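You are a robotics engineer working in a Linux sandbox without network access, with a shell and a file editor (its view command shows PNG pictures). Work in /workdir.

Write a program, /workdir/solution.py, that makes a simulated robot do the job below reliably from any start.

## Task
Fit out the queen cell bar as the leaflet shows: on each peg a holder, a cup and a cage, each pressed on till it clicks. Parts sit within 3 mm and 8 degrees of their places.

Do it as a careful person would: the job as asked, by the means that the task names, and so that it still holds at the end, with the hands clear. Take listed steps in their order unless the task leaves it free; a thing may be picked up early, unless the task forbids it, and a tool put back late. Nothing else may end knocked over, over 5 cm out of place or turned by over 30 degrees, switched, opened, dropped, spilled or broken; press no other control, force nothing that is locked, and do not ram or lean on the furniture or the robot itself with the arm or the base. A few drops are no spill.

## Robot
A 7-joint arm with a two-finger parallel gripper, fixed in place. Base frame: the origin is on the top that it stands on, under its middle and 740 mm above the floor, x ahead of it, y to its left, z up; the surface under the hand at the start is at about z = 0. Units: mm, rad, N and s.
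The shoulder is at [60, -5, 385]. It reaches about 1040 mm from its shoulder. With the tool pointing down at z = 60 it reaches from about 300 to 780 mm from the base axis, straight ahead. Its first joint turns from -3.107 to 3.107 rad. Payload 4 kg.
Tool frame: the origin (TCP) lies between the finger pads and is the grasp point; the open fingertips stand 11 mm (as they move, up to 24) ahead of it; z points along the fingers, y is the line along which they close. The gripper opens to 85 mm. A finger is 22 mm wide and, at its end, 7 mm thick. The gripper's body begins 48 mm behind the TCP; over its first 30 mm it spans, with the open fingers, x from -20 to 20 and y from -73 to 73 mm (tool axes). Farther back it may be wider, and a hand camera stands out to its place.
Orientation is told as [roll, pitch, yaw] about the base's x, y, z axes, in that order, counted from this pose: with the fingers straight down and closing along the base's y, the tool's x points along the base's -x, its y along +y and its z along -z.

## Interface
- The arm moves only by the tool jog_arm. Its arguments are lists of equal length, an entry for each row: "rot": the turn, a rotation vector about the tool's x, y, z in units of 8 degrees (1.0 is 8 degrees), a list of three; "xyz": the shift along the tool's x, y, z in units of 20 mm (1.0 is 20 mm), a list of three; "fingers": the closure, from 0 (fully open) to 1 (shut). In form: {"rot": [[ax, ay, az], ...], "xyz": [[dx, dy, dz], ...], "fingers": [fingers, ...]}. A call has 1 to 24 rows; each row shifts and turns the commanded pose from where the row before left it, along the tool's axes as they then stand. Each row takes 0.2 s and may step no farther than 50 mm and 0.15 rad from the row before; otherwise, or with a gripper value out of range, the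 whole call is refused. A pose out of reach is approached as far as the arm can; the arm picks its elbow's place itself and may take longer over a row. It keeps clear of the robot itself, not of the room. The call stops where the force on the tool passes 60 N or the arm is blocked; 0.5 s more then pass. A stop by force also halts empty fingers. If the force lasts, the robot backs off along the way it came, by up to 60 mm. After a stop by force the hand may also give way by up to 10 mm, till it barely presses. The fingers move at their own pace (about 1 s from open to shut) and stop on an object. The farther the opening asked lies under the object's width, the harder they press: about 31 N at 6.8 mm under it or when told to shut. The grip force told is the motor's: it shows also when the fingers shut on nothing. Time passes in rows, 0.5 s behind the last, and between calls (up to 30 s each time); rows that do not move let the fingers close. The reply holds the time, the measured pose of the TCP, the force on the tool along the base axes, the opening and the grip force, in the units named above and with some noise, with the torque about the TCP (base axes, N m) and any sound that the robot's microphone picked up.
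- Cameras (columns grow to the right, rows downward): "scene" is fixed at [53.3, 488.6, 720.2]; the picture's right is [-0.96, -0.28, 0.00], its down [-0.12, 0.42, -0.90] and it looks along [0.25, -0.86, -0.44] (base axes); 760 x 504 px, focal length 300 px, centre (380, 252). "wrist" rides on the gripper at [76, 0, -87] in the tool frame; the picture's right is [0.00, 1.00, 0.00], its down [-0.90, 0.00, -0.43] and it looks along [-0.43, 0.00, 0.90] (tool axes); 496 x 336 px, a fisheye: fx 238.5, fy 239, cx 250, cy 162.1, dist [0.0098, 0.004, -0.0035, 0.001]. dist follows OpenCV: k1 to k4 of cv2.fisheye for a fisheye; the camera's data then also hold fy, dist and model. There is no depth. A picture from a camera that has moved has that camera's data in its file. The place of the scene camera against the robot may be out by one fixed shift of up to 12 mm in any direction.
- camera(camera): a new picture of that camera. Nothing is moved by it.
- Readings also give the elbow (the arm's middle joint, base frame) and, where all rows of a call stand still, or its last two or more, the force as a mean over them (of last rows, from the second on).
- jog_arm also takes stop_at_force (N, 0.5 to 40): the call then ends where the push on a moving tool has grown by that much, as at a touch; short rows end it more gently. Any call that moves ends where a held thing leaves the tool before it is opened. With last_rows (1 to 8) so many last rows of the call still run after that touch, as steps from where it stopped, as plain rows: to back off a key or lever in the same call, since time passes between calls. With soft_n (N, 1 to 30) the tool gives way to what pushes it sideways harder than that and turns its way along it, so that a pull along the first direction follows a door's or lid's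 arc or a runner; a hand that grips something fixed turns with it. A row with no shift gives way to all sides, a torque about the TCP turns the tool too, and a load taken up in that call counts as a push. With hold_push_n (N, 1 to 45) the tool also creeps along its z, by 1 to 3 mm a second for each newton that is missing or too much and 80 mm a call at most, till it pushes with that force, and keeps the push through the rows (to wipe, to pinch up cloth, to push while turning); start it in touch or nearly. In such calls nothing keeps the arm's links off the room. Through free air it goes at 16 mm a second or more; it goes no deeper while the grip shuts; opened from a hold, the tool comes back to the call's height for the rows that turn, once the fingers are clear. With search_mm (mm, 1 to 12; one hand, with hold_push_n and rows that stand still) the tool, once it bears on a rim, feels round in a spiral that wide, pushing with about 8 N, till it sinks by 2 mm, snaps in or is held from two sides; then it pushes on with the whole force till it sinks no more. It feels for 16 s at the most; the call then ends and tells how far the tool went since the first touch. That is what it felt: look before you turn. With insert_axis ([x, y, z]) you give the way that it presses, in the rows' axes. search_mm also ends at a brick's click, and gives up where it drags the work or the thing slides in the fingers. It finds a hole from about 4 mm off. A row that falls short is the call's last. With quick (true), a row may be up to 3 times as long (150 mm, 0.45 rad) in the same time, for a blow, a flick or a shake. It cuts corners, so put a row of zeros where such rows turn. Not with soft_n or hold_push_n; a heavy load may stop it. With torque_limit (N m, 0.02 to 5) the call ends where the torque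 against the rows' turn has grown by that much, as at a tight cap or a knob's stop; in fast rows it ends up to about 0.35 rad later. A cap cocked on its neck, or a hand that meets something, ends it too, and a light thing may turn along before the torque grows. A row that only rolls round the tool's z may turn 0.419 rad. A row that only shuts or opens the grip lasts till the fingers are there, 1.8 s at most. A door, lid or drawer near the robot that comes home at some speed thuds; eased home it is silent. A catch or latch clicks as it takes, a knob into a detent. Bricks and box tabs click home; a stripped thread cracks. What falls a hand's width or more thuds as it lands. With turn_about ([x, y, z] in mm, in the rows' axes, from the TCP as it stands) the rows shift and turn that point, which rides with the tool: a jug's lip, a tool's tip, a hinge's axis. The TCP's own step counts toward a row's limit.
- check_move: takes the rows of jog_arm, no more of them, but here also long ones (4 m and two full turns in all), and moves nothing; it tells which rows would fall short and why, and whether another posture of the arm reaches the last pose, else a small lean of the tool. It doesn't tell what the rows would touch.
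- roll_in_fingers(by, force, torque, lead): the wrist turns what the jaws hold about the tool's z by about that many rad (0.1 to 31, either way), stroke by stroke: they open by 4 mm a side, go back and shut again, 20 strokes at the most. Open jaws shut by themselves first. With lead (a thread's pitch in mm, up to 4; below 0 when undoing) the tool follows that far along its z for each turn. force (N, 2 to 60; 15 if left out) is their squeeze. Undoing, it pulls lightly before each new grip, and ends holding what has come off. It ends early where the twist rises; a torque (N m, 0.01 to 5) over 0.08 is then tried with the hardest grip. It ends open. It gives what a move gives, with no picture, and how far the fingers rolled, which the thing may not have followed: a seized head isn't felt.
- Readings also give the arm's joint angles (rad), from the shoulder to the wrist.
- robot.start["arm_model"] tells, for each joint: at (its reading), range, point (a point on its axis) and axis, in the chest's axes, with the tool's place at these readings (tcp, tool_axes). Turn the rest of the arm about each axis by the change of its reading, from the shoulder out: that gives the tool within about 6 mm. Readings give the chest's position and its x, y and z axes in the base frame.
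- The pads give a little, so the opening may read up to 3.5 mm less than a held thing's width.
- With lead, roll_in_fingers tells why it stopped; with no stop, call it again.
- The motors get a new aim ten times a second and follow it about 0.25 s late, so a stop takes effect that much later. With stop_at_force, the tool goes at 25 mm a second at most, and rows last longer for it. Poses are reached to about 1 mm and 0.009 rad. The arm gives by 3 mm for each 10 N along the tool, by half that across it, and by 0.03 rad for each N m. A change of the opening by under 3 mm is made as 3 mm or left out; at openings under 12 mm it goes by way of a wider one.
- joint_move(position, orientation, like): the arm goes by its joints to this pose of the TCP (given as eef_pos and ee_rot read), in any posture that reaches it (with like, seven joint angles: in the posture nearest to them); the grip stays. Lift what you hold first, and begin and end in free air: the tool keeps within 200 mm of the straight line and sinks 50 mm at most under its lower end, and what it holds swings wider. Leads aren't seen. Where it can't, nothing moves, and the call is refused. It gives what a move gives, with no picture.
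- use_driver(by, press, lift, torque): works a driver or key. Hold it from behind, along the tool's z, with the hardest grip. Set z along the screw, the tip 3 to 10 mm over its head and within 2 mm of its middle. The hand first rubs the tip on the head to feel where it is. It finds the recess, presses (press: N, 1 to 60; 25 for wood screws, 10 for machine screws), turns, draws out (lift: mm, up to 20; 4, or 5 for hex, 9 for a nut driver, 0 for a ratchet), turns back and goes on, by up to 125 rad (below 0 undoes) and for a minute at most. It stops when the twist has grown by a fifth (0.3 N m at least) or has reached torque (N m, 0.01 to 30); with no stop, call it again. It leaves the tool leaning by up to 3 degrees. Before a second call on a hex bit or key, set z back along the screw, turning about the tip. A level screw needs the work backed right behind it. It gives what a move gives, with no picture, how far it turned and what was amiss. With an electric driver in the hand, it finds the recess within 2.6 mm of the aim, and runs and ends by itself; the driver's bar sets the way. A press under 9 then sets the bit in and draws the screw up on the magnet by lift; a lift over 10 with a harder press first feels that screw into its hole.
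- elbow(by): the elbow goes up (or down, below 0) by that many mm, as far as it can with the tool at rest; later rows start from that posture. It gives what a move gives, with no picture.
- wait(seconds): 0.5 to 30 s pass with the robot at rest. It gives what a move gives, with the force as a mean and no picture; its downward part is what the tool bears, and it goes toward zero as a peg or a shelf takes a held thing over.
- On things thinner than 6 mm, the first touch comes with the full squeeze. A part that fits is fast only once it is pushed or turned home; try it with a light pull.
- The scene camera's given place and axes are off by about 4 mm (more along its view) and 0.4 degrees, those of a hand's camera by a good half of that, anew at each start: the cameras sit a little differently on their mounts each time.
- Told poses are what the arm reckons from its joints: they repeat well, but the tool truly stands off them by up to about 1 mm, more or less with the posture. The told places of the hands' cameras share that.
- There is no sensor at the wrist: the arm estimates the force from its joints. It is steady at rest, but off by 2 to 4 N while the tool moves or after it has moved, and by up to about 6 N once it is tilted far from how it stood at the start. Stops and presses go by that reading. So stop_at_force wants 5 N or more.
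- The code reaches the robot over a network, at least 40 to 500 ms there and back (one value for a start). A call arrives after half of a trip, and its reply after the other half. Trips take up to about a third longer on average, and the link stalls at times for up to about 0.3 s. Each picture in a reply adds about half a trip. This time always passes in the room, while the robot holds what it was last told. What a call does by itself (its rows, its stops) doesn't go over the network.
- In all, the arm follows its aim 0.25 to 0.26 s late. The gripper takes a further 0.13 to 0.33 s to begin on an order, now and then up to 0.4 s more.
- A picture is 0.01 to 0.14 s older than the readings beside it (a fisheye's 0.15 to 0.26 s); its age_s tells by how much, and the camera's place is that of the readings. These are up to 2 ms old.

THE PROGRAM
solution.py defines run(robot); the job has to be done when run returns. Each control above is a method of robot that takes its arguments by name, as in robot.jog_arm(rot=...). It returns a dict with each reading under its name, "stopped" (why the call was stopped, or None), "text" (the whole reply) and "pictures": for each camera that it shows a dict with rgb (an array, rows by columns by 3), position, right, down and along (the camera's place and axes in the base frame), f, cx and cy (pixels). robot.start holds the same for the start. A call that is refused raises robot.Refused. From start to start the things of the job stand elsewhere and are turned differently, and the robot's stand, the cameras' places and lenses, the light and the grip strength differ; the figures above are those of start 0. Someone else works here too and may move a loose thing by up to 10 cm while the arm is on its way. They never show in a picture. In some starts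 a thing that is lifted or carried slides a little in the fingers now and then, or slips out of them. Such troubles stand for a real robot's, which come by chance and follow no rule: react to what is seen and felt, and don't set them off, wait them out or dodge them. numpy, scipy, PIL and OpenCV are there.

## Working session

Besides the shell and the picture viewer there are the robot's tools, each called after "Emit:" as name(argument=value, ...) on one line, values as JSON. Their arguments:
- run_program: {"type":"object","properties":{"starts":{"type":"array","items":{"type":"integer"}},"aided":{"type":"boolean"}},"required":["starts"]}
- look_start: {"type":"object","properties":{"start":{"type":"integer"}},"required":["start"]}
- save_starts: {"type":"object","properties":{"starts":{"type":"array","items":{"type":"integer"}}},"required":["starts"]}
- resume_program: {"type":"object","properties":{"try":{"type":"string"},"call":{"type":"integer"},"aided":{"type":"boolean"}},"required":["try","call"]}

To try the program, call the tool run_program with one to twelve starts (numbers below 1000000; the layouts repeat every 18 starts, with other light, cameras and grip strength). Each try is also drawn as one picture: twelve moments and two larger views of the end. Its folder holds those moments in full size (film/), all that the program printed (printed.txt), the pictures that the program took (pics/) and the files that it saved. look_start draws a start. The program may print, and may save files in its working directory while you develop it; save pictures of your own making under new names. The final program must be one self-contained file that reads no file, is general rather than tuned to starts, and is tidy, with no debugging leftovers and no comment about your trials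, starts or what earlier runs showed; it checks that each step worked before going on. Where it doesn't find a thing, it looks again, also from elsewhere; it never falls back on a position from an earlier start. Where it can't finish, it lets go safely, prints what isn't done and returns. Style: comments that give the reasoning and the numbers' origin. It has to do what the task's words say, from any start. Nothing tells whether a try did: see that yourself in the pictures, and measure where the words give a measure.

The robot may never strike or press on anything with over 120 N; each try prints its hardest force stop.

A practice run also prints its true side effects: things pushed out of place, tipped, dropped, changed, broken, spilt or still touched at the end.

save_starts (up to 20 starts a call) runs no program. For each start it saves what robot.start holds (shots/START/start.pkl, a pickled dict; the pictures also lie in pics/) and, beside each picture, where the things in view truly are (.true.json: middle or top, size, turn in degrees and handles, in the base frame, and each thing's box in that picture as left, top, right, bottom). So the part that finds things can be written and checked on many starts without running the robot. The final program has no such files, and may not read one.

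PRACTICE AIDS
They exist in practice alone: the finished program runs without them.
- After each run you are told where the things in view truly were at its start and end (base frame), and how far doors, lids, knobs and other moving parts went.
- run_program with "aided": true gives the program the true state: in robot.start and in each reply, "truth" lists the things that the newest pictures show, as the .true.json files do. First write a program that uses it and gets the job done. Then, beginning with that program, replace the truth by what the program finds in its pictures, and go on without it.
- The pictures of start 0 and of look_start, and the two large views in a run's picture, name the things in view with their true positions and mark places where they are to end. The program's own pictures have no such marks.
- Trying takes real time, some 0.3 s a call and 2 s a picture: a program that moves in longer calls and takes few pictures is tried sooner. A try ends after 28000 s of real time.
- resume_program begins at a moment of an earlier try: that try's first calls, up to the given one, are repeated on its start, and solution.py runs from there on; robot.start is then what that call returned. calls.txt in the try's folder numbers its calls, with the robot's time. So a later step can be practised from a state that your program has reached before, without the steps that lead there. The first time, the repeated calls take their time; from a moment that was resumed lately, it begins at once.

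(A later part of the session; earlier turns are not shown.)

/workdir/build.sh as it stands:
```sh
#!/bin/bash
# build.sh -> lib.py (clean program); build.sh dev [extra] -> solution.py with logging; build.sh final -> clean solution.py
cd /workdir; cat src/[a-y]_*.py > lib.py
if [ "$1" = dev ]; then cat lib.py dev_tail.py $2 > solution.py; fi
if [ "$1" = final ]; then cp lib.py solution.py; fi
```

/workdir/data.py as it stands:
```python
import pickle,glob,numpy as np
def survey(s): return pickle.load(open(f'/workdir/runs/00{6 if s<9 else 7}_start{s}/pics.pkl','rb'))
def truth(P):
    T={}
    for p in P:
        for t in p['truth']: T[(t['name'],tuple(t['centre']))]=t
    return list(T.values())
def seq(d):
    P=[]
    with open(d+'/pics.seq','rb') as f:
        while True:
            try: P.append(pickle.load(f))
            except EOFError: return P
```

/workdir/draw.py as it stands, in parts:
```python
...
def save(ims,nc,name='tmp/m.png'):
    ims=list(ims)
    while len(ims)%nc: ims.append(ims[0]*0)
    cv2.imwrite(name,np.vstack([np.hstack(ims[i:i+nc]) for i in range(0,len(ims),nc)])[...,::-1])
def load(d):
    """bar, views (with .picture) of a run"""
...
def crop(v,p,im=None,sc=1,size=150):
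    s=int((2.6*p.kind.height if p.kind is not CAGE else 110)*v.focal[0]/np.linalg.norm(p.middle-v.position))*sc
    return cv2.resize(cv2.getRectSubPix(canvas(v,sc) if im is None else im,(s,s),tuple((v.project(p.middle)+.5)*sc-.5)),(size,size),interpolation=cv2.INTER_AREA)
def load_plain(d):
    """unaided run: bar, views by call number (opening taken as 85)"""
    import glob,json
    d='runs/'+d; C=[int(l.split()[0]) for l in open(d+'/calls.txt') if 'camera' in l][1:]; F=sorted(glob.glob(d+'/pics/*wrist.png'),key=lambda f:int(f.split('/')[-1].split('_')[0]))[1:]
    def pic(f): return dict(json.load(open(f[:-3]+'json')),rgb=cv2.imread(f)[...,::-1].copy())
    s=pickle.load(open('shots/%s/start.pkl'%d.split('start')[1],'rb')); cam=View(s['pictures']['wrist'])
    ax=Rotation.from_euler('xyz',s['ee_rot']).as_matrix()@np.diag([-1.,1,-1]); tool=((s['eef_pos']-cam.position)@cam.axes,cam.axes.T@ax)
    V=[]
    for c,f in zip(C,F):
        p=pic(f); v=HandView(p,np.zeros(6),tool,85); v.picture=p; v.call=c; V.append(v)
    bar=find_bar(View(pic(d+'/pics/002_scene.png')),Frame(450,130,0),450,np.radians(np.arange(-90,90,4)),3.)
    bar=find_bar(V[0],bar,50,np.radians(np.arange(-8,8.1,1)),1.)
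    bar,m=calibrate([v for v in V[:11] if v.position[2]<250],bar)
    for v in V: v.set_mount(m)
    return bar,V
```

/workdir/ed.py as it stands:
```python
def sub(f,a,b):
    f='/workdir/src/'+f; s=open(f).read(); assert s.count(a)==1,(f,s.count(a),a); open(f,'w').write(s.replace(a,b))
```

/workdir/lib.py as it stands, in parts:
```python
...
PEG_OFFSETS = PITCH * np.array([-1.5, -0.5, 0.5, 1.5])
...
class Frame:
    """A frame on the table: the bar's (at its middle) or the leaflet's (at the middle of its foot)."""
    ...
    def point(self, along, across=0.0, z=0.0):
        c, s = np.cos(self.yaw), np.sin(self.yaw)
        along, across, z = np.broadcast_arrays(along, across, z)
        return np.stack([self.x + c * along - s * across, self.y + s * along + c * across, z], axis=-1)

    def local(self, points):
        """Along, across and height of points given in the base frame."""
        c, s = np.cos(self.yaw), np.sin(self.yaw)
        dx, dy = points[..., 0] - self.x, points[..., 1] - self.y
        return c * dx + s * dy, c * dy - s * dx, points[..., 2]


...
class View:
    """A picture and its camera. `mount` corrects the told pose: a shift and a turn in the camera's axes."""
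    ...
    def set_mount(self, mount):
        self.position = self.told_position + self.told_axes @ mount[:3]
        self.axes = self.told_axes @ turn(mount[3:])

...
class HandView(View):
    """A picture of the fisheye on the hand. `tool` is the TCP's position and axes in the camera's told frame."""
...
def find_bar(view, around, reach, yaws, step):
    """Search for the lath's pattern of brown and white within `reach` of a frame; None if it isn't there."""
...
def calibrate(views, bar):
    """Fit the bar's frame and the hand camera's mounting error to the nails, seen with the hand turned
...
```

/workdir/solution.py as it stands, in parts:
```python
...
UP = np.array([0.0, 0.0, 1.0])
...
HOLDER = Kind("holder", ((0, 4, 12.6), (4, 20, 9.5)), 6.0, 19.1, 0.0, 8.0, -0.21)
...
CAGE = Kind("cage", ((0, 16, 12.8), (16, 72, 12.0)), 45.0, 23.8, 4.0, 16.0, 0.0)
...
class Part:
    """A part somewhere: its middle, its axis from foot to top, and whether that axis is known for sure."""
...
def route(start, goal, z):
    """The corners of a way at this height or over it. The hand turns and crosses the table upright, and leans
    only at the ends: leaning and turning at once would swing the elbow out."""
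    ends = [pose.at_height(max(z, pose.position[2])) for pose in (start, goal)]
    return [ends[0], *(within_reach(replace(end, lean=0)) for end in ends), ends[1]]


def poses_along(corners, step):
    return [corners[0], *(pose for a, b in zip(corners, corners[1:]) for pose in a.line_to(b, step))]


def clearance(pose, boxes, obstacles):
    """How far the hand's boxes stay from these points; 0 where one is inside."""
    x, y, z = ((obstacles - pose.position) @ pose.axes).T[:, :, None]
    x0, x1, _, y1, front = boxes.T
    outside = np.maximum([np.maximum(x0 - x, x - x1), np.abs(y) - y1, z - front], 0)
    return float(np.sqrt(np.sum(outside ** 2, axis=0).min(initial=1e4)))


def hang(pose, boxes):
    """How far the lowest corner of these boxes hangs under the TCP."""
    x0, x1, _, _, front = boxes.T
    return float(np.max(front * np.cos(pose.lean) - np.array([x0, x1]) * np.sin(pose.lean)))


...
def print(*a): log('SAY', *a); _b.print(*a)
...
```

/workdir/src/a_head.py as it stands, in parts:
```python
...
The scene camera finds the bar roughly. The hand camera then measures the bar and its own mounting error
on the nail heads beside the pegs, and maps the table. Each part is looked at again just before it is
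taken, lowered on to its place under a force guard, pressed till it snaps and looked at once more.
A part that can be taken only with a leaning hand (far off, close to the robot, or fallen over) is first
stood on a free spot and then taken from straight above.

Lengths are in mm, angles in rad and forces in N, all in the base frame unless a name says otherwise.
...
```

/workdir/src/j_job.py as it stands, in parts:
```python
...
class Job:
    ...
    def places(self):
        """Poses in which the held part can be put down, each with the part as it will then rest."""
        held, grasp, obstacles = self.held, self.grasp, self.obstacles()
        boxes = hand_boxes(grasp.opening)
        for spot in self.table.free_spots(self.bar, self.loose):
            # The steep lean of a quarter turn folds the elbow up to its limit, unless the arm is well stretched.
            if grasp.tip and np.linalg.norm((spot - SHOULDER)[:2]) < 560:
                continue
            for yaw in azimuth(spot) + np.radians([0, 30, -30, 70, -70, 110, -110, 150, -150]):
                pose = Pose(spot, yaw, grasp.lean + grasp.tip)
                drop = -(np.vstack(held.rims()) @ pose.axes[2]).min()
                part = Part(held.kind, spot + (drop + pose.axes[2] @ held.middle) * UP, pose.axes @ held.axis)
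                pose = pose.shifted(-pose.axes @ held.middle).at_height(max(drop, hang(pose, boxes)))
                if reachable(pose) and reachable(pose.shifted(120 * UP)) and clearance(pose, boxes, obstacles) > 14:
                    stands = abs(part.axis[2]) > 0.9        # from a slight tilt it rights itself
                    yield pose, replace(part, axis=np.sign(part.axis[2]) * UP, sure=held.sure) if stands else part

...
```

```bash
cd /workdir && grep -v -E "PIC|MAP" runs/030_start11/log.txt | sed 's/F \[.* q \[/q [/; s/^\([0-9]*\) [a-z_>]*>\([a-z_]*>[a-z_]*\)/\1 \2/' | cut -c1-250
```

```text
1 first_survey>locate_bar 4 t2 [332.5, -316.8, 389.8] [-0.002, -0.002, 0.0] q [-0.8  0.3  0.1  1.6 -0.   1.3 -2.2] E6 
3 first_survey>locate_bar 9 t6 [448.3, 21.9, 389.9] [-0.002, 0.0, 0.913] q [-0.2  0.2 -0.3  1.7  0.1  1.3 -2.4] E-28 
4 locate_bar>swing_to 0 t14 [447.9, 21.4, 390.0] [-0.002, 0.0, -3.087] q [-0.1  0.2 -0.2  1.7  0.   1.3 -0. ] E-19 
5 look_from>follow 5 t16 [427.6, 21.4, 300.2] [0.003, -0.002, -3.103] q [-0.1  0.3 -0.2  1.9  0.1  1.  -0.1] E-20 
6 look_from>follow 3 t18 [427.4, 21.2, 300.1] [0.003, 0.0, -3.101] q [-0.1  0.3 -0.2  1.9  0.1  1.  -0.1] E-20 
8 look_from>follow 6 t20 [279.4, 13.8, 239.8] [0.0, 0.005, -3.14] q [-0.1  0.1 -0.2  2.4  0.   0.6 -0.1] E-11 
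9 look_from>follow 3 t22 [279.8, 14.1, 240.1] [0.0, 0.001, -3.138] q [-0.1  0.1 -0.2  2.4  0.   0.6 -0.1] E-11 
11 look_from>follow 14 t26 [320.1, 64.6, 260.7] [0.0, 0.002, 1.572] q [ 0.2  0.1 -0.   2.3  0.   0.7 -1.8] E-8 
12 look_from>follow 3 t27 [319.8, 64.5, 260.6] [0.0, 0.002, 1.576] q [ 0.2  0.1 -0.   2.3  0.   0.7 -1.8] E-8 
14 look_from>follow 7 t30 [420.1, 24.5, 120.4] [0.002, 0.002, 1.575] q [ 0.1  0.6 -0.   2.1  0.   0.4 -1.6] E-7 
15 look_from>follow 3 t31 [420.1, 24.4, 120.3] [0.0, 0.002, 1.576] q [ 0.1  0.6 -0.   2.1  0.   0.4 -1.6] E-7 
17 look_from>follow 8 t34 [579.3, 64.6, 260.8] [0.0, 0.002, 1.576] q [ 0.1  0.6 -0.   1.4  0.   1.1 -1.7] E-7 
18 look_from>follow 3 t36 [579.4, 64.5, 260.4] [0.0, 0.002, 1.576] q [ 0.1  0.6 -0.   1.4  0.   1.1 -1.7] E-7 
20 look_from>follow 14 t40 [669.7, 14.8, 260.0] [0.002, -0.002, -3.138] q [-0.1  0.9 -0.4  1.   0.3  1.3 -0.2] E-59 
21 look_from>follow 5 t42 [670.0, 15.2, 260.3] [0.002, 0.398, -3.14] q [-0.3  0.7 -0.5  1.6  0.6  0.6 -0.5] E-89 
23 look_from>follow 11 t46 [469.8, 14.6, 120.6] [-0.004, 0.003, 3.142] q [-0.2  0.7 -0.3  2.   0.4  0.5 -0.4] E-65 
24 follow>raise_elbow 0 t47 [469.6, 14.6, 120.5] [-0.002, 0.0, 3.142] q [-0.1  0.7 -0.2  2.   0.2  0.5 -0.3] E-40 out of reach, approached as far as the arm can: row 1
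25 look_from>follow 3 t49 [469.6, 14.6, 120.4] [-0.004, 0.0, 3.142] q [-0.1  0.7 -0.2  2.   0.2  0.5 -0.3] E-40 
27 look_from>follow 5 t51 [389.7, 14.6, 120.2] [-0.002, 0.003, 3.14] q [-0.1  0.6 -0.1  2.2  0.3  0.3 -0.3] E-30 
28 look_from>follow 3 t52 [389.6, 14.3, 119.9] [-0.004, 0.0, 3.14] q [-0.1  0.6 -0.1  2.2  0.3  0.3 -0.3] E-30 
30 look_from>follow 14 t56 [479.7, 4.5, 119.7] [0.0, -0.002, -1.569] q [-0.4  0.8 -0.6  1.9  0.7  0.6  0.9] E-119 
31 follow>raise_elbow 0 t59 [479.6, 4.6, 119.9] [0.002, -0.002, -1.572] q [-0.   0.7 -0.   1.9  0.1  0.5  1.5] E-13 out of reach, approached as far as the arm can: row 1
32 look_from>follow 3 t60 [479.5, 4.6, 119.8] [0.0, -0.002, -1.572] q [-0.   0.7 -0.   1.9  0.1  0.5  1.5] E-13 
34 look_from>follow 7 t63 [579.6, -35.5, 260.7] [0.0, 0.0, -1.572] q [-0.1  0.6 -0.   1.5  0.   1.1  1.6] E-11 
35 look_from>follow 3 t64 [579.4, -35.3, 260.3] [0.002, -0.002, -1.572] q [-0.1  0.6 -0.   1.5  0.   1.1  1.6] E-10 
37 look_from>follow 9 t68 [319.2, -36.3, 260.1] [0.005, -0.002, -1.572] q [-0.2  0.1 -0.1  2.3  0.   0.7  1.7] E-8 
38 look_from>follow 3 t69 [319.8, -35.4, 259.8] [0.0, -0.002, -1.573] q [-0.2  0.1 -0.1  2.3  0.   0.7  1.7] E-9 
GO (584, -37) -1.46 0
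40 travel>follow 24 t94 [584.1, -35.8, 138.9] [0.002, 0.002, 1.686] q [ 0.3  0.9  0.6  1.6 -0.6  0.9 -0.9] E110 
41 follow>raise_elbow 0 t97 [584.1, -35.8, 139.2] [0.0, 0.002, 1.688] q [-0.   0.8  0.1  1.6 -0.1  0.8 -1.3] E6 out of reach, approached as far as the arm can: row 1
42 travel>follow 3 t98 [584.1, -35.7, 139.1] [0.0, 0.002, 1.688] q [-0.   0.8  0.1  1.6 -0.1  0.8 -1.3] E6 
AIM [584. -37. 140.]
GO (477, 15) 0 0
43 travel>follow 13 t102 [477.1, 16.1, 139.4] [0.003, 0.0, -3.14] q [-0.2  0.7 -0.3  1.9  0.4  0.6 -0.4] E-61 
44 follow>raise_elbow 0 t103 [477.1, 16.2, 139.4] [0.004, 0.0, 3.14] q [-0.1  0.7 -0.1  1.9  0.2  0.5 -0.2] E-31 out of reach, approached as far as the arm can: row 1
45 travel>follow 3 t104 [477.2, 16.1, 139.3] [0.004, 0.0, 3.14] q [-0.1  0.7 -0.1  1.9  0.2  0.5 -0.2] E-31 
AIM [477.  15. 140.]
GO (594, 142) 1.32 -0.52
46 travel>follow 12 t108 [594.5, 143.6, 139.6] [0.0, -0.004, -1.818] q [ 0.   0.9 -0.5  1.4  0.5  0.9  0.7] E-93 
47 follow>raise_elbow 0 t110 [593.7, 143.2, 139.4] [0.0, -0.002, -1.822] q [ 0.2  0.9 -0.2  1.4  0.2  0.8  0.9] E-39 out of reach, approached as far as the arm can: row 1
48 travel>follow 6 t112 [593.1, 143.1, 139.5] [0.0, -0.519, -1.824] q [0.5 1.1 0.  1.  0.4 1.4 0.7] E77 
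AIM [594. 142. 140.]
GO (557, 230) None 1.047
49 travel>follow 12 t115 [556.7, 230.8, 139.5] [0.0, 0.002, -2.705] q [ 0.5  0.8  0.1  1.5 -0.1  0.8  0.1] E6 
50 travel>follow 10 t118 [556.6, 231.2, 139.6] [0.005, 1.049, -2.703] q [ 0.4  1.  -0.1  2.4 -0.  -1.3  0.1] E-30 
AIM [557. 230. 140.]
GO (400, 100) 2.6 0
51 travel>follow 24 t125 [409.8, 109.3, 140.0] [-0.003, -0.002, -0.674] q [-0.   0.6 -0.4  2.1  0.6  0.5  1.6] E-84 
52 travel>follow 1 t126 [400.1, 101.1, 139.5] [0.005, -0.002, -0.541] q [-0.1  0.6 -0.5  2.1  0.6  0.5  1.7] E-91 
53 follow>raise_elbow 0 t127 [399.9, 101.1, 139.1] [0.003, -0.002, -0.543] q [ 0.   0.6 -0.3  2.1  0.5  0.4  1.9] E-68 out of reach, approached as far as the arm can: row 1
54 travel>follow 3 t129 [399.9, 101.1, 139.0] [0.003, -0.002, -0.543] q [ 0.   0.6 -0.3  2.1  0.5  0.4  1.9] E-68 
AIM [400. 100. 140.]
GO (725, -73) None 1.047
55 travel>follow 22 t134 [724.8, -71.4, 138.8] [0.002, -0.004, 3.034] q [ 0.   1.1  0.3  0.8 -0.3  1.2  0.1] E36 
56 travel>follow 10 t137 [724.9, -70.8, 139.1] [0.0, 1.045, 3.033] q [-0.3  1.  -0.2  2.  -0.1 -0.9  0.2] E-61 
57 travel>settle 2 t139 [724.9, -72.5, 140.0] [0.0, 1.043, 3.031] q [-0.3  1.  -0.2  2.  -0.1 -0.9  0.2] E-61 
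AIM [725. -73. 140.]
GO (400, -100) -2.6 0
58 travel>follow 24 t145 [454.3, -95.1, 139.6] [-0.007, -0.007, 0.953] q [ 0.2  0.7  0.6  2.  -0.7  0.6 -1.3] E100 
59 travel>follow 3 t146 [400.0, -99.3, 140.3] [-0.003, -0.007, 0.541] q [ 0.2  0.6  0.7  2.2 -0.8  0.6 -1.5] E111 
60 follow>raise_elbow 0 t148 [400.7, -99.6, 139.3] [-0.002, -0.005, 0.544] q [ 0.   0.6  0.4  2.2 -0.5  0.5 -1.8] E63 out of reach, approached as far as the arm can: row 1
61 travel>follow 3 t150 [400.5, -99.5, 139.3] [-0.002, -0.005, 0.544] q [ 0.   0.6  0.4  2.2 -0.5  0.5 -1.8] E63 
AIM [ 400. -100.  140.]
GO (620, 0) None 1.047
62 travel>follow 21 t155 [620.3, 0.3, 140.0] [0.005, 0.0, -3.138] q [-0.1  0.9 -0.2  1.4  0.3  0.9 -0.2] E-49 
63 travel>follow 10 t158 [620.0, 0.2, 139.6] [0.003, 1.047, -3.135] q [ 0.1  1.   0.2  2.3  0.  -1.3 -0.2] E43 
AIM [620.   0. 140.]
GO (449, 186) 0.93 -0.52
64 travel>follow 16 t163 [447.8, 186.4, 139.3] [0.007, 0.002, -2.206] q [ 0.2  0.7 -0.3  1.9  0.4  0.6  0.1] E-63 
65 follow>raise_elbow 0 t164 [448.5, 185.9, 139.6] [0.005, 0.002, -2.21] q [ 0.4  0.7 -0.1  1.9  0.2  0.6  0.3] E-30 out of reach, approached as far as the arm can: row 1
66 travel>follow 6 t166 [449.0, 186.6, 138.8] [-0.001, -0.522, -2.211] q [ 0.6  1.  -0.   1.4  0.2  1.3  0.2] E31 
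AIM [449. 186. 140.]
GO (557, 230) None 1.047
67 travel>follow 9 t169 [557.7, 230.5, 139.5] [0.0, -0.004, -2.711] q [ 0.4  0.9 -0.   1.5  0.   0.8 -0. ] E-8 
68 travel>follow 10 t172 [557.2, 230.3, 139.4] [0.005, 1.047, -2.704] q [ 0.4  1.  -0.   2.4 -0.  -1.3  0. ] E-8 
AIM [557. 230. 140.]
```

```bash
cd /workdir && cat > tmp/e.py <<'E'
import sys; sys.path.insert(0,'.')
from ed import sub
sub('a_head.py','''on the nail heads beside the pegs, and maps the table. Each part is looked at again just before it is
taken, lowered on to its place under a force guard, pressed till it snaps and looked at once more.
A part that can be taken only with a leaning hand (far off, close to the robot, or fallen over) is first
stood on a free spot and then taken from straight above.
''','''on the nail heads beside the pegs, and maps the table. Each part is looked at again just before it is
taken and once more over its seat, then lowered under a force guard and pressed till it is heard to snap.
A part that can be taken only with a leaning hand (far off, close to the robot, or fallen over) is first
stood on a free spot and then taken from straight above. After any mishap the table is mapped anew.
''')
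sub('j_job.py','# The steep lean of a quarter turn folds the elbow up to its limit, unless the arm is well stretched.','# The steep lean that stands a part up folds the elbow to its limit, unless the arm is well stretched.')
E
python tmp/e.py; ./build.sh final; awk 'length>120{print FILENAME": "FNR": "length}' src/*.py; python - <<'E'
import ast,re,collections
s=open('/workdir/solution.py').read(); t=ast.parse(s)
names=set()
for n in ast.walk(t):
    if isinstance(n,(ast.FunctionDef,ast.ClassDef)): names.add(n.name)
    if isinstance(n,ast.Name) and isinstance(n.ctx,ast.Store): names.add(n.id)
    if isinstance(n,ast.Attribute) and isinstance(n.ctx,ast.Store): names.add(n.attr)
    if isinstance(n,ast.alias): names.add(n.asname or n.name)
used={n.id for n in ast.walk(t) if isinstance(n,ast.Name) and isinstance(n.ctx,ast.Load)}|{n.attr for n in ast.walk(t) if isinstance(n,ast.Attribute) and isinstance(n.ctx,ast.Load)}
print('unused',names-used)
import builtins
args={a.arg for a in ast.walk(t) if isinstance(a,ast.arg)}
print('undefined',{n.id for n in ast.walk(t) if isinstance(n,ast.Name)}-names-args-set(dir(builtins)))
print([l for l in s.split('\n') if re.search(r'(?i)\b(trial|runs?|truth|open\(|debug|start \d)',l)])
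E
grep -n "z < 400" -B3 -A3 src/j_job.py
```

```text
src/j_job.py: 138: 121
unused {'_', 'run'}
undefined {'trouble'}
['        """Circle on a rim till the tool sinks in. If that runs out of time, it leaves a load on, which is eased."""', 'def run(robot):']
135-            x, y, z = np.vstack(self.held.rims()).T
136-            boxes = np.vstack([boxes, (x.min(), x.max(), 0, y.max(), z.max())])
137-        z = CAGE.height + 12 + max(hang(pose, boxes) for pose in poses_along(route(start, goal, 0), 40))
138:        while z < 400 and any(clearance(pose, boxes, obstacles) < 11 for pose in poses_along(route(start, goal, z), 10)):
139-            z += 10
140-        if opening != arm.opening and start.position[2] < z - 15:       # the fingers may still be among things
141-            arm.move(start.at_height(z))
```

```bash
cd /workdir && cat > tmp/e.py <<'E'
import sys; sys.path.insert(0,'.')
from ed import sub
sub('j_job.py','''        z = CAGE.height + 12 + max(hang(pose, boxes) for pose in poses_along(route(start, goal, 0), 40))
        while z < 400 and any(clearance(pose, boxes, obstacles) < 11 for pose in poses_along(route(start, goal, z), 10)):
            z += 10
''','''        lowest = CAGE.height + 12 + max(hang(pose, boxes) for pose in poses_along(route(start, goal, 0), 40))
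        for z in np.arange(lowest, 400, 10):
            if all(clearance(pose, boxes, obstacles) > 11 for pose in poses_along(route(start, goal, z), 10)):
                break
''')
E
python tmp/e.py; ./build.sh final; python -c "import solution"; cp solution.py old/final_v2.py
```

```text
(no output)
```

Emit:
run_program(starts=[29,30,31,32,33,34,35,36,37,38,39,40], aided=false)

```text
start 29: the program ran to its end; ended at 607 s after 317 calls; force stops 0; side effects: none; picture: runs/031_start29/film.png
truly, at the start (base frame, mm): cup holder middle [584.0, -38.0, 10.0], turned 100.0 degrees; cell cup middle [571.0, -96.0, 9.0], turned -145.0 degrees; roller cage middle [410.0, -44.0, 36.0], turned -92.0 degrees; cup holder middle [516.0, -121.0, 10.0], turned 103.0 degrees; cell cup middle [334.0, 75.0, 9.0], turned 157.0 degrees; roller cage middle [503.0, 88.0, 36.0], turned 50.0 degrees; cup holder middle [452.0, -125.0, 10.0], turned 160.0 degrees; cell cup middle [268.0, -2.0, 9.0], turned -145.0 degrees; roller cage middle [377.0, 79.0, 36.0], turned -4.0 degrees; cup holder middle [444.0, 107.0, 10.0], turned -91.0 degrees; cell cup middle [665.0, -101.0, 9.0], turned -9.0 degrees; roller cage middle [358.0, -39.0, 36.0], turned -34.0 degrees
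truly, at the end (base frame, mm): roller cage middle [531.0, 15.0, 76.0], turned -5.0 degrees; roller cage middle [423.0, 15.0, 76.0], turned 39.0 degrees; roller cage middle [369.0, 15.0, 76.0], turned -19.0 degrees; roller cage middle [477.0, 15.0, 76.0], turned -76.0 degrees; cell bar leaflet middle [424.0, -262.0, 133.0], turned -180.0 degrees
4 of 4 holders are on
4 of 4 cups are on
4 of 4 cages are on

start 30: the program ran to its end; ended at 518 s after 336 calls; force stops 0; side effects: none; picture: runs/031_start30/film.png
truly, at the start (base frame, mm): cup holder middle [394.0, 517.0, 10.0], turned -118.0 degrees; roller cage middle [361.0, 184.0, 36.0], turned 112.0 degrees; cup holder middle [426.0, 276.0, 10.0], turned 74.0 degrees; roller cage middle [407.0, 210.0, 36.0], turned 174.0 degrees; cup holder middle [642.0, 407.0, 10.0], turned 150.0 degrees; cell cup middle [265.0, 115.0, 9.0], turned 38.0 degrees; roller cage middle [390.0, 134.0, 36.0], turned 149.0 degrees; cup holder middle [326.0, 569.0, 10.0], turned -107.0 degrees; cell cup middle [199.0, 69.0, 9.0], turned 38.0 degrees; roller cage middle [235.0, 204.0, 36.0], turned -127.0 degrees; cell bar leaflet middle [567.0, 76.0, 133.0], turned -140.0 degrees
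truly, at the end (base frame, mm): roller cage middle [436.0, 386.0, 76.0], turned 107.0 degrees; roller cage middle [321.0, 272.0, 76.0], turned -172.0 degrees; roller cage middle [397.0, 348.0, 76.0], turned -149.0 degrees; roller cage middle [359.0, 310.0, 76.0], turned -132.0 degrees; cell bar leaflet middle [567.0, 76.0, 133.0], turned -140.0 degrees
4 of 4 holders are on
4 of 4 cups are on
4 of 4 cages are on

start 31: the program ran to its end; ended at 657 s after 376 calls; force stops 0; side effects: none; picture: runs/031_start31/film.png
truly, at the start (base frame, mm): cup holder middle [510.0, 2.0, 10.0], turned -173.0 degrees; cell cup middle [640.0, 164.0, 9.0], turned -8.0 degrees; roller cage middle [175.0, -38.0, 36.0], turned 0.0 degrees; cup holder middle [555.0, 227.0, 10.0], turned -89.0 degrees; cell cup middle [506.0, 175.0, 9.0], turned -22.0 degrees; roller cage middle [462.0, 16.0, 36.0], turned -94.0 degrees; cup holder middle [566.0, -4.0, 10.0], turned 80.0 degrees; cell cup middle [214.0, 252.0, 9.0], turned 136.0 degrees; roller cage middle [524.0, 56.0, 36.0], turned 123.0 degrees; cup holder middle [716.0, 52.0, 10.0], turned -3.0 degrees; cell cup middle [215.0, 104.0, 9.0], turned -128.0 degrees; roller cage middle [224.0, 49.0, 36.0], turned -32.0 degrees
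truly, at the end (base frame, mm): roller cage middle [531.0, 115.0, 76.0], turned 20.0 degrees; roller cage middle [423.0, 115.0, 76.0], turned -97.0 degrees; roller cage middle [369.0, 115.0, 76.0], turned 115.0 degrees; roller cage middle [477.0, 115.0, 76.0], turned -25.0 degrees; cell bar leaflet middle [450.0, -196.0, 133.0], turned -174.0 degrees
4 of 4 holders are on
4 of 4 cups are on
4 of 4 cages are on

start 32: the program ran to its end; ended at 533 s after 337 calls; force stops 0; side effects: none; picture: runs/031_start32/film.png
truly, at the start (base frame, mm): cup holder middle [427.0, -33.0, 10.0], turned 84.0 degrees; cell cup middle [790.0, 87.0, 9.0], turned 55.0 degrees; roller cage middle [360.0, 312.0, 36.0], turned -172.0 degrees; cup holder middle [580.0, 337.0, 10.0], turned -165.0 degrees; cell cup middle [455.0, 266.0, 9.0], turned 128.0 degrees; roller cage middle [313.0, -84.0, 36.0], turned -69.0 degrees; cup holder middle [723.0, 92.0, 10.0], turned -23.0 degrees; cell cup middle [320.0, -1.0, 9.0], turned -131.0 degrees; roller cage middle [471.0, 189.0, 36.0], turned -110.0 degrees; cup holder middle [791.0, 198.0, 10.0], turned -86.0 degrees; cell cup middle [291.0, 180.0, 9.0], turned 174.0 degrees; roller cage middle [417.0, 52.0, 36.0], turned 161.0 degrees; cell bar leaflet middle [618.0, -208.0, 133.0], turned 169.0 degrees
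truly, at the end (base frame, mm): roller cage middle [527.0, 115.0, 76.0], turned 142.0 degrees; roller cage middle [581.0, 115.0, 76.0], turned -61.0 degrees; roller cage middle [473.0, 115.0, 76.0], turned -134.0 degrees; roller cage middle [419.0, 115.0, 76.0], turned 153.0 degrees; cell bar leaflet middle [618.0, -208.0, 133.0], turned 169.0 degrees
4 of 4 holders are on
4 of 4 cups are on
4 of 4 cages are on

start 33: the program ran to its end; ended at 699 s after 434 calls; force stops 0; side effects: none; picture: runs/031_start33/film.png
truly, at the start (base frame, mm): cup holder middle [557.0, 481.0, 10.0], turned -71.0 degrees; cell cup middle [252.0, 256.0, 9.0], turned 136.0 degrees; roller cage middle [363.0, 175.0, 36.0], turned -165.0 degrees; cup holder middle [630.0, 423.0, 10.0], turned 117.0 degrees; cell cup middle [275.0, 281.0, 9.0], turned 40.0 degrees; roller cage middle [170.0, 85.0, 36.0], turned 165.0 degrees; cup holder middle [540.0, 335.0, 10.0], turned -127.0 degrees; cell cup middle [465.0, 399.0, 9.0], turned 35.0 degrees; roller cage middle [295.0, 79.0, 36.0], turned -84.0 degrees; cup holder middle [442.0, 216.0, 10.0], turned -130.0 degrees; cell cup middle [587.0, 283.0, 9.0], turned 129.0 degrees; roller cage middle [444.0, 141.0, 36.0], turned -59.0 degrees; cell bar leaflet middle [640.0, 99.0, 133.0], turned -143.0 degrees
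truly, at the end (base frame, mm): roller cage middle [359.0, 239.0, 76.0], turned -102.0 degrees; roller cage middle [436.0, 316.0, 76.0], turned -162.0 degrees; roller cage middle [397.0, 277.0, 76.0], turned -63.0 degrees; roller cage middle [321.0, 201.0, 76.0], turned -30.0 degrees; cell bar leaflet middle [640.0, 99.0, 133.0], turned -143.0 degrees
a part has slipped from the fingers; looking again
the cup is not between the fingers; looking again
4 of 4 holders are on
4 of 4 cups are on
4 of 4 cages are on

start 34: the program ran to its end; ended at 937 s after 507 calls; force stops 0; side effects: none; picture: runs/031_start34/film.png
truly, at the start (base frame, mm): cup holder middle [671.0, 94.0, 10.0], turned -39.0 degrees; cell cup middle [683.0, 243.0, 9.0], turned 86.0 degrees; roller cage middle [310.0, -26.0, 36.0], turned -139.0 degrees; cup holder middle [787.0, -40.0, 10.0], turned -41.0 degrees; cell cup middle [346.0, 137.0, 9.0], turned -119.0 degrees; roller cage middle [373.0, -52.0, 36.0], turned 112.0 degrees; cup holder middle [671.0, 40.0, 10.0], turned -77.0 degrees; cell cup middle [443.0, 20.0, 9.0], turned -45.0 degrees; roller cage middle [445.0, 209.0, 36.0], turned 33.0 degrees; cup holder middle [521.0, 146.0, 10.0], turned 132.0 degrees; cell cup middle [553.0, -1.0, 9.0], turned -30.0 degrees; roller cage middle [260.0, 53.0, 36.0], turned 147.0 degrees
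truly, at the end (base frame, mm): roller cage middle [477.0, 65.0, 76.0], turned -133.0 degrees; roller cage middle [423.0, 65.0, 76.0], turned 121.0 degrees; roller cage middle [369.0, 65.0, 76.0], turned 4.0 degrees; cup holder middle [369.0, 65.0, 46.0], turned 113.0 degrees; roller cage middle [531.0, 65.0, 76.0], turned 113.0 degrees; cell bar leaflet middle [453.0, -209.0, 133.0], turned -174.0 degrees
the holder has slid in the fingers; looking again
the holder has slid in the fingers; looking again
the cup is not between the fingers; looking again
4 of 4 holders are on
4 of 4 cups are on
4 of 4 cages are on

start 35: the program ran to its end; ended at 513 s after 326 calls; force stops 0; side effects: none; picture: runs/031_start35/film.png
truly, at the start (base frame, mm): cup holder middle [543.0, 271.0, 10.0], turned -170.0 degrees; cell cup middle [433.0, 175.0, 9.0], turned 137.0 degrees; roller cage middle [523.0, 193.0, 36.0], turned 114.0 degrees; cup holder middle [606.0, -25.0, 10.0], turned 28.0 degrees; cell cup middle [268.0, 92.0, 9.0], turned -40.0 degrees; roller cage middle [339.0, 202.0, 36.0], turned -28.0 degrees; cup holder middle [678.0, 31.0, 10.0], turned -80.0 degrees; cell cup middle [389.0, -56.0, 9.0], turned 8.0 degrees; roller cage middle [387.0, 187.0, 36.0], turned -97.0 degrees; cup holder middle [690.0, 93.0, 10.0], turned -64.0 degrees; cell cup middle [460.0, 235.0, 9.0], turned -2.0 degrees; roller cage middle [375.0, 60.0, 36.0], turned 120.0 degrees
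truly, at the end (base frame, mm): roller cage middle [419.0, 115.0, 76.0], turned 92.0 degrees; roller cage middle [527.0, 115.0, 76.0], turned -44.0 degrees; roller cage middle [581.0, 115.0, 76.0], turned -156.0 degrees; roller cage middle [473.0, 115.0, 76.0], turned 110.0 degrees; cell bar leaflet middle [535.0, -213.0, 133.0], turned -174.0 degrees
4 of 4 holders are on
4 of 4 cups are on
4 of 4 cages are on

start 36: the program ran to its end; ended at 559 s after 346 calls; force stops 0; side effects: none; picture: runs/031_start36/film.png
truly, at the start (base frame, mm): cup holder middle [733.0, 55.0, 10.0], turned 11.0 degrees; cell cup middle [457.0, -26.0, 9.0], turned -177.0 degrees; roller cage middle [580.0, 245.0, 36.0], turned -145.0 degrees; cup holder middle [573.0, -94.0, 10.0], turned 79.0 degrees; cell cup middle [337.0, 169.0, 9.0], turned -147.0 degrees; roller cage middle [277.0, -24.0, 36.0], turned -58.0 degrees; cup holder middle [753.0, -161.0, 10.0], turned 99.0 degrees; cell cup middle [591.0, -21.0, 9.0], turned 2.0 degrees; roller cage middle [393.0, 130.0, 36.0], turned -149.0 degrees; cup holder middle [620.0, -90.0, 10.0], turned 119.0 degrees; cell cup middle [377.0, -75.0, 9.0], turned 54.0 degrees; roller cage middle [457.0, 15.0, 36.0], turned -81.0 degrees; cell bar leaflet middle [497.0, -254.0, 133.0], turned -176.0 degrees
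truly, at the end (base frame, mm): roller cage middle [419.0, 65.0, 76.0], turned -169.0 degrees; roller cage middle [581.0, 65.0, 76.0], turned -52.0 degrees; roller cage middle [473.0, 65.0, 76.0], turned -119.0 degrees; roller cage middle [528.0, 65.0, 76.0], turned 8.0 degrees; cell bar leaflet middle [497.0, -254.0, 133.0], turned -176.0 degrees
4 of 4 holders are on
4 of 4 cups are on
4 of 4 cages are on

start 37: the program ran to its end; ended at 586 s after 322 calls; force stops 0; side effects: none; picture: runs/031_start37/film.png
truly, at the start (base frame, mm): cup holder middle [697.0, 62.0, 10.0], turned -112.0 degrees; cell cup middle [741.0, -157.0, 9.0], turned 53.0 degrees; roller cage middle [408.0, -62.0, 36.0], turned -99.0 degrees; cup holder middle [764.0, -81.0, 10.0], turned -72.0 degrees; cell cup middle [319.0, -99.0, 9.0], turned -136.0 degrees; roller cage middle [158.0, -24.0, 36.0], turned 130.0 degrees; cup holder middle [658.0, -62.0, 10.0], turned 58.0 degrees; cell cup middle [473.0, -159.0, 9.0], turned -19.0 degrees; roller cage middle [593.0, -42.0, 36.0], turned -133.0 degrees; cup holder middle [695.0, 7.0, 10.0], turned -173.0 degrees; cell cup middle [356.0, 172.0, 9.0], turned -164.0 degrees; roller cage middle [621.0, 85.0, 36.0], turned 164.0 degrees
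truly, at the end (base frame, mm): roller cage middle [527.0, 15.0, 76.0], turned -49.0 degrees; roller cage middle [581.0, 15.0, 76.0], turned 107.0 degrees; roller cage middle [473.0, 15.0, 76.0], turned -128.0 degrees; roller cage middle [419.0, 15.0, 76.0], turned 155.0 degrees; cell bar leaflet middle [590.0, -303.0, 133.0], turned -176.0 degrees
4 of 4 holders are on
4 of 4 cups are on
4 of 4 cages are on

start 38: the program ran to its end; ended at 547 s after 336 calls; force stops 0; side effects: none; picture: runs/031_start38/film.png
truly, at the start (base frame, mm): cup holder middle [473.0, 85.0, 10.0], turned -118.0 degrees; cell cup middle [396.0, 26.0, 9.0], turned -126.0 degrees; roller cage middle [372.0, -162.0, 36.0], turned -167.0 degrees; cup holder middle [487.0, -172.0, 10.0], turned -55.0 degrees; roller cage middle [249.0, -59.0, 36.0], turned 129.0 degrees; cup holder middle [666.0, -174.0, 10.0], turned 152.0 degrees; cell cup middle [490.0, 19.0, 9.0], turned -16.0 degrees; roller cage middle [563.0, -83.0, 36.0], turned -171.0 degrees; cup holder middle [655.0, -11.0, 10.0], turned 113.0 degrees; cell cup middle [540.0, 82.0, 9.0], turned 45.0 degrees; roller cage middle [164.0, -41.0, 36.0], turned 114.0 degrees
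truly, at the end (base frame, mm): roller cage middle [423.0, -35.0, 76.0], turned -140.0 degrees; roller cage middle [477.0, -35.0, 76.0], turned 147.0 degrees; roller cage middle [369.0, -35.0, 76.0], turned -160.0 degrees; roller cage middle [531.0, -35.0, 76.0], turned 136.0 degrees; cell bar leaflet middle [508.0, -352.0, 133.0], turned -179.0 degrees
4 of 4 holders are on
4 of 4 cups are on
4 of 4 cages are on

start 39: the program ran to its end; ended at 923 s after 525 calls; force stops 0; side effects: none; picture: runs/031_start39/film.png
truly, at the start (base frame, mm): cup holder middle [215.0, 515.0, 10.0], turned 63.0 degrees; cell cup middle [501.0, 555.0, 9.0], turned -147.0 degrees; roller cage middle [280.0, 541.0, 36.0], turned 97.0 degrees; cup holder middle [530.0, 532.0, 10.0], turned 130.0 degrees; cell cup middle [298.0, 315.0, 9.0], turned 12.0 degrees; roller cage middle [264.0, 226.0, 36.0], turned 15.0 degrees; cup holder middle [397.0, 401.0, 10.0], turned 175.0 degrees; cell cup middle [333.0, 559.0, 9.0], turned -81.0 degrees; roller cage middle [163.0, 207.0, 36.0], turned 77.0 degrees; cup holder middle [434.0, 546.0, 10.0], turned -23.0 degrees; cell cup middle [225.0, 191.0, 9.0], turned -92.0 degrees; roller cage middle [415.0, 346.0, 36.0], turned 173.0 degrees
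truly, at the end (base frame, mm): roller cage middle [327.0, 419.0, 76.0], turned 74.0 degrees; roller cage middle [250.0, 342.0, 76.0], turned 12.0 degrees; roller cage middle [365.0, 457.0, 76.0], turned 111.0 degrees; roller cage middle [288.0, 381.0, 76.0], turned 173.0 degrees; cell bar leaflet middle [595.0, 253.0, 133.0], turned -135.0 degrees
the holder has slid in the fingers; looking again
the fingers met something on the way to the holder; looking again
the holder has slid in the fingers; looking again
the fingers met something on the way to the cup; looking again
4 of 4 holders are on
4 of 4 cups are on
4 of 4 cages are on

start 40: the program ran to its end; ended at 739 s after 383 calls; force stops 0; side effects: none; picture: runs/031_start40/film.png
truly, at the start (base frame, mm): cup holder middle [627.0, -116.0, 10.0], turned 78.0 degrees; cell cup middle [770.0, -73.0, 9.0], turned -136.0 degrees; roller cage middle [308.0, 39.0, 36.0], turned 12.0 degrees; cup holder middle [544.0, -70.0, 10.0], turned 54.0 degrees; cell cup middle [336.0, -99.0, 9.0], turned 53.0 degrees; roller cage middle [521.0, 101.0, 36.0], turned -174.0 degrees; cup holder middle [690.0, 79.0, 10.0], turned -142.0 degrees; cell cup middle [608.0, -37.0, 9.0], turned -100.0 degrees; roller cage middle [283.0, -130.0, 36.0], turned 31.0 degrees; cup holder middle [717.0, -7.0, 10.0], turned 27.0 degrees; cell cup middle [526.0, -124.0, 9.0], turned 178.0 degrees; roller cage middle [470.0, -118.0, 36.0], turned -29.0 degrees; cell bar leaflet middle [513.0, -315.0, 133.0], turned 178.0 degrees
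truly, at the end (base frame, mm): roller cage middle [581.0, 15.0, 76.0], turned -8.0 degrees; roller cage middle [473.0, 15.0, 76.0], turned 173.0 degrees; cup holder middle [419.0, 15.0, 46.0], turned -148.0 degrees; roller cage middle [527.0, 15.0, 76.0], turned 74.0 degrees; roller cage middle [419.0, 15.0, 76.0], turned -14.0 degrees; cell bar leaflet middle [513.0, -315.0, 133.0], turned 178.0 degrees
a part has slipped from the fingers; looking again
4 of 4 holders are on
4 of 4 cups are on
4 of 4 cages are on
```

```bash
cd /workdir; cat runs/031_start39/printed.txt; head -5 runs/031_start39/calls.txt; cat runs/031_start*/calls.txt | sed 's/[0-9.]\+/N/g' | sort | uniq -c | sort -rn | head; ls runs/031_start39 runs/031_start39/film; ls runs/031_start39/pics | head -5; cat runs/031_start39/pics/*_wrist.json | head -c 700
```

```text
the holder has slid in the fingers; looking again
the fingers met something on the way to the holder; looking again
the holder has slid in the fingers; looking again
the fingers met something on the way to the cup; looking again
4 of 4 holders are on
4 of 4 cups are on
4 of 4 cages are on
1 1.2 s jog_arm
2 1.4 s camera
3 3.4 s jog_arm
4 9.9 s joint_move
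5 11.5 s jog_arm
   3508 N N s jog_arm
    961 N N s camera
     64 N N s elbow
     12 N N s joint_move
runs/031_start39:
calls.txt
film
film.png
pics
printed.txt
solution.py

runs/031_start39/film:
00_0s.png
01_33s.png
02_58s.png
03_119s.png
04_150s.png
05_223s.png
06_279s.png
07_402s.png
08_500s.png
09_693s.png
10_810s.png
11_923s.png
000_scene.json
000_scene.png
000_wrist.json
000_wrist.png
002_scene.json
{"position": [172.8, 488.6, 356.9], "right": [-0.0016, 1.0, -0.0001], "down": [0.902, 0.0016, 0.4317], "along": [0.4317, 0.0006, -0.902], "f": 238.5, "cx": 250.0, "cy": 162.1, "fy": 239.0, "dist": [0.0098, 0.004, -0.0035, 0.001], "model": "fisheye", "age_s": 0.207}{"position": [341.3, 435.6, 387.0], "right": [0.7213, -0.6926, -0.0016], "down": [-0.6254, -0.6524, 0.4283], "along": [-0.2976, -0.3078, -0.9037], "f": 238.5, "cx": 250.0, "cy": 162.1, "fy": 239.0, "dist": [0.0098, 0.004, -0.0035, 0.001], "model": "fisheye", "age_s": 0.204}{"position": [241.2, 333.0, 326.6], "right": [0.7064, -0.7078, -0.0017], "down": [-0.6382, -0.638, 0.4308], "along": [-0.3059, -0.3032, -0.9025], "f": 238.5, "cx
```

```bash
cd /workdir && cat > t_ver.py <<'E'
from draw import *
import glob,json,sys
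ims=[]
for d in sorted(glob.glob(f'runs/{sys.argv[1]}_*')):
    F=sorted(glob.glob(d+'/pics/*wrist.png'),key=lambda f:int(f.split('/')[-1].split('_')[0]))[1:]
    def pic(f): return dict(json.load(open(f[:-3]+'json')),rgb=cv2.imread(f)[...,::-1].copy())
    V=[]
    for f in F:
        p=pic(f); v=HandView(p,np.zeros(6),(np.zeros(3),np.eye(3)),85); v.picture=p; V.append(v)
    bar=find_bar(View(pic(sorted(glob.glob(d+'/pics/*scene.png'))[1])),Frame(450,130,0),450,np.radians(np.arange(-90,90,4)),3.)
    bar=find_bar(V[0],bar,50,np.radians(np.arange(-8,8.1,1)),1.)
    bar,m=calibrate([v for v in V[:11] if v.position[2]<250],bar)
    for v in V: v.set_mount(m)
    print(d,len(V),bar.point(PEG_OFFSETS)[:,:2].round(1).tolist())
    # first cage over first peg
    c=[v for v in V[11:] if np.linalg.norm(np.array(bar.local(v.position))-(-81+76,0,224))<9]
    v=c[-1]; a=cv2.resize(v.picture['rgb'][:200,190:310],(200,333),interpolation=cv2.INTER_CUBIC)
    b=cv2.resize(np.rot90(V[-1].picture['rgb'][20:150,110:390]),(155,333)); im=np.hstack([a,b]).copy(); cv2.putText(im,d.split('start')[1],(5,22),0,.7,(255,255,0),2); ims.append(im)
save(ims,4)
E
python t_ver.py 031
```

```text
runs/031_start29 64 [[369.1, 14.9], [423.1, 14.9], [477.1, 15.0], [531.1, 15.1]]
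runs/031_start30 68 [[321.0, 271.8], [359.1, 310.0], [397.3, 348.2], [435.5, 386.4]]
runs/031_start31 76 [[368.1, 113.9], [422.1, 113.9], [476.1, 113.8], [530.1, 113.8]]
runs/031_start32 68 [[419.6, 114.7], [473.6, 114.7], [527.6, 114.6], [581.6, 114.6]]
runs/031_start33 93 [[321.5, 200.5], [359.6, 238.7], [397.7, 276.9], [435.9, 315.1]]
runs/031_start34 114 [[368.3, 64.8], [422.3, 64.7], [476.3, 64.7], [530.3, 64.6]]
runs/031_start35 64 [[418.8, 114.6], [472.8, 114.6], [526.8, 114.6], [580.8, 114.7]]
runs/031_start36 68 [[418.9, 64.4], [472.9, 64.4], [526.9, 64.4], [580.9, 64.4]]
runs/031_start37 64 [[418.5, 15.0], [472.5, 15.1], [526.5, 15.3], [580.5, 15.4]]
runs/031_start38 68 [[369.0, -35.3], [423.0, -35.3], [477.0, -35.3], [531.0, -35.4]]
runs/031_start39 120 [[250.6, 341.6], [288.6, 379.9], [326.7, 418.2], [364.8, 456.5]]
runs/031_start40 82 [[419.8, 13.5], [473.8, 13.4], [527.8, 13.3], [581.8, 13.2]]
```

View /workdir/tmp/m.png

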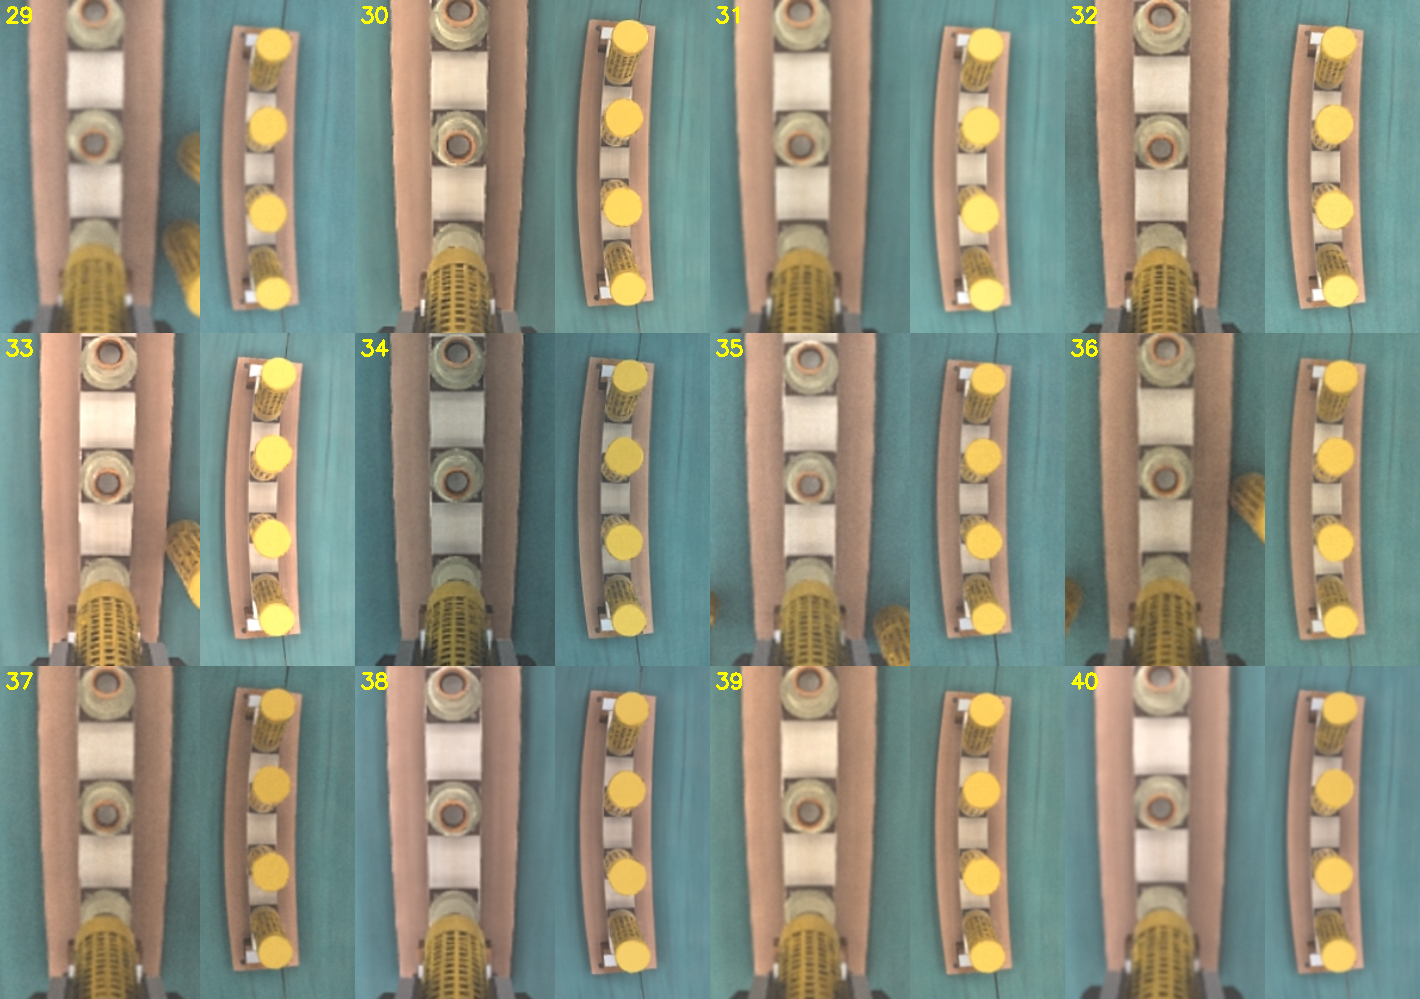

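```bash
cd /workdir && python - <<'E'
s=open('t_ver.py').read()
i=s.index('    # first cage')
s=s[:i]+'''    row=[]
    for at,z,peg in ((-27,191,-81),(27,224,81)):
        c=[v for v in V[11:] if np.linalg.norm(np.array(bar.local(v.position))-(at+76,0,z))<7]
        row.append(crop(c[-1],Part(HOLDER,bar.point(peg,0,56),UP),size=170))
    im=np.hstack(row).copy(); cv2.putText(im,d.split('start')[1],(5,22),0,.7,(255,255,0),2); ims.append(im)
save(ims,4)
'''
open('t_ver2.py','w').write(s.replace("    print(d,len(V)","    (d,len(V)"))
E
python t_ver2.py; ./build.sh dev
```

```text
Traceback (most recent call last):
  File "/workdir/t_ver2.py", line 4, in <module>
    for d in sorted(glob.glob(f'runs/{sys.argv[1]}_*')):
                                      ~~~~~~~~^^^
IndexError: list index out of range
```

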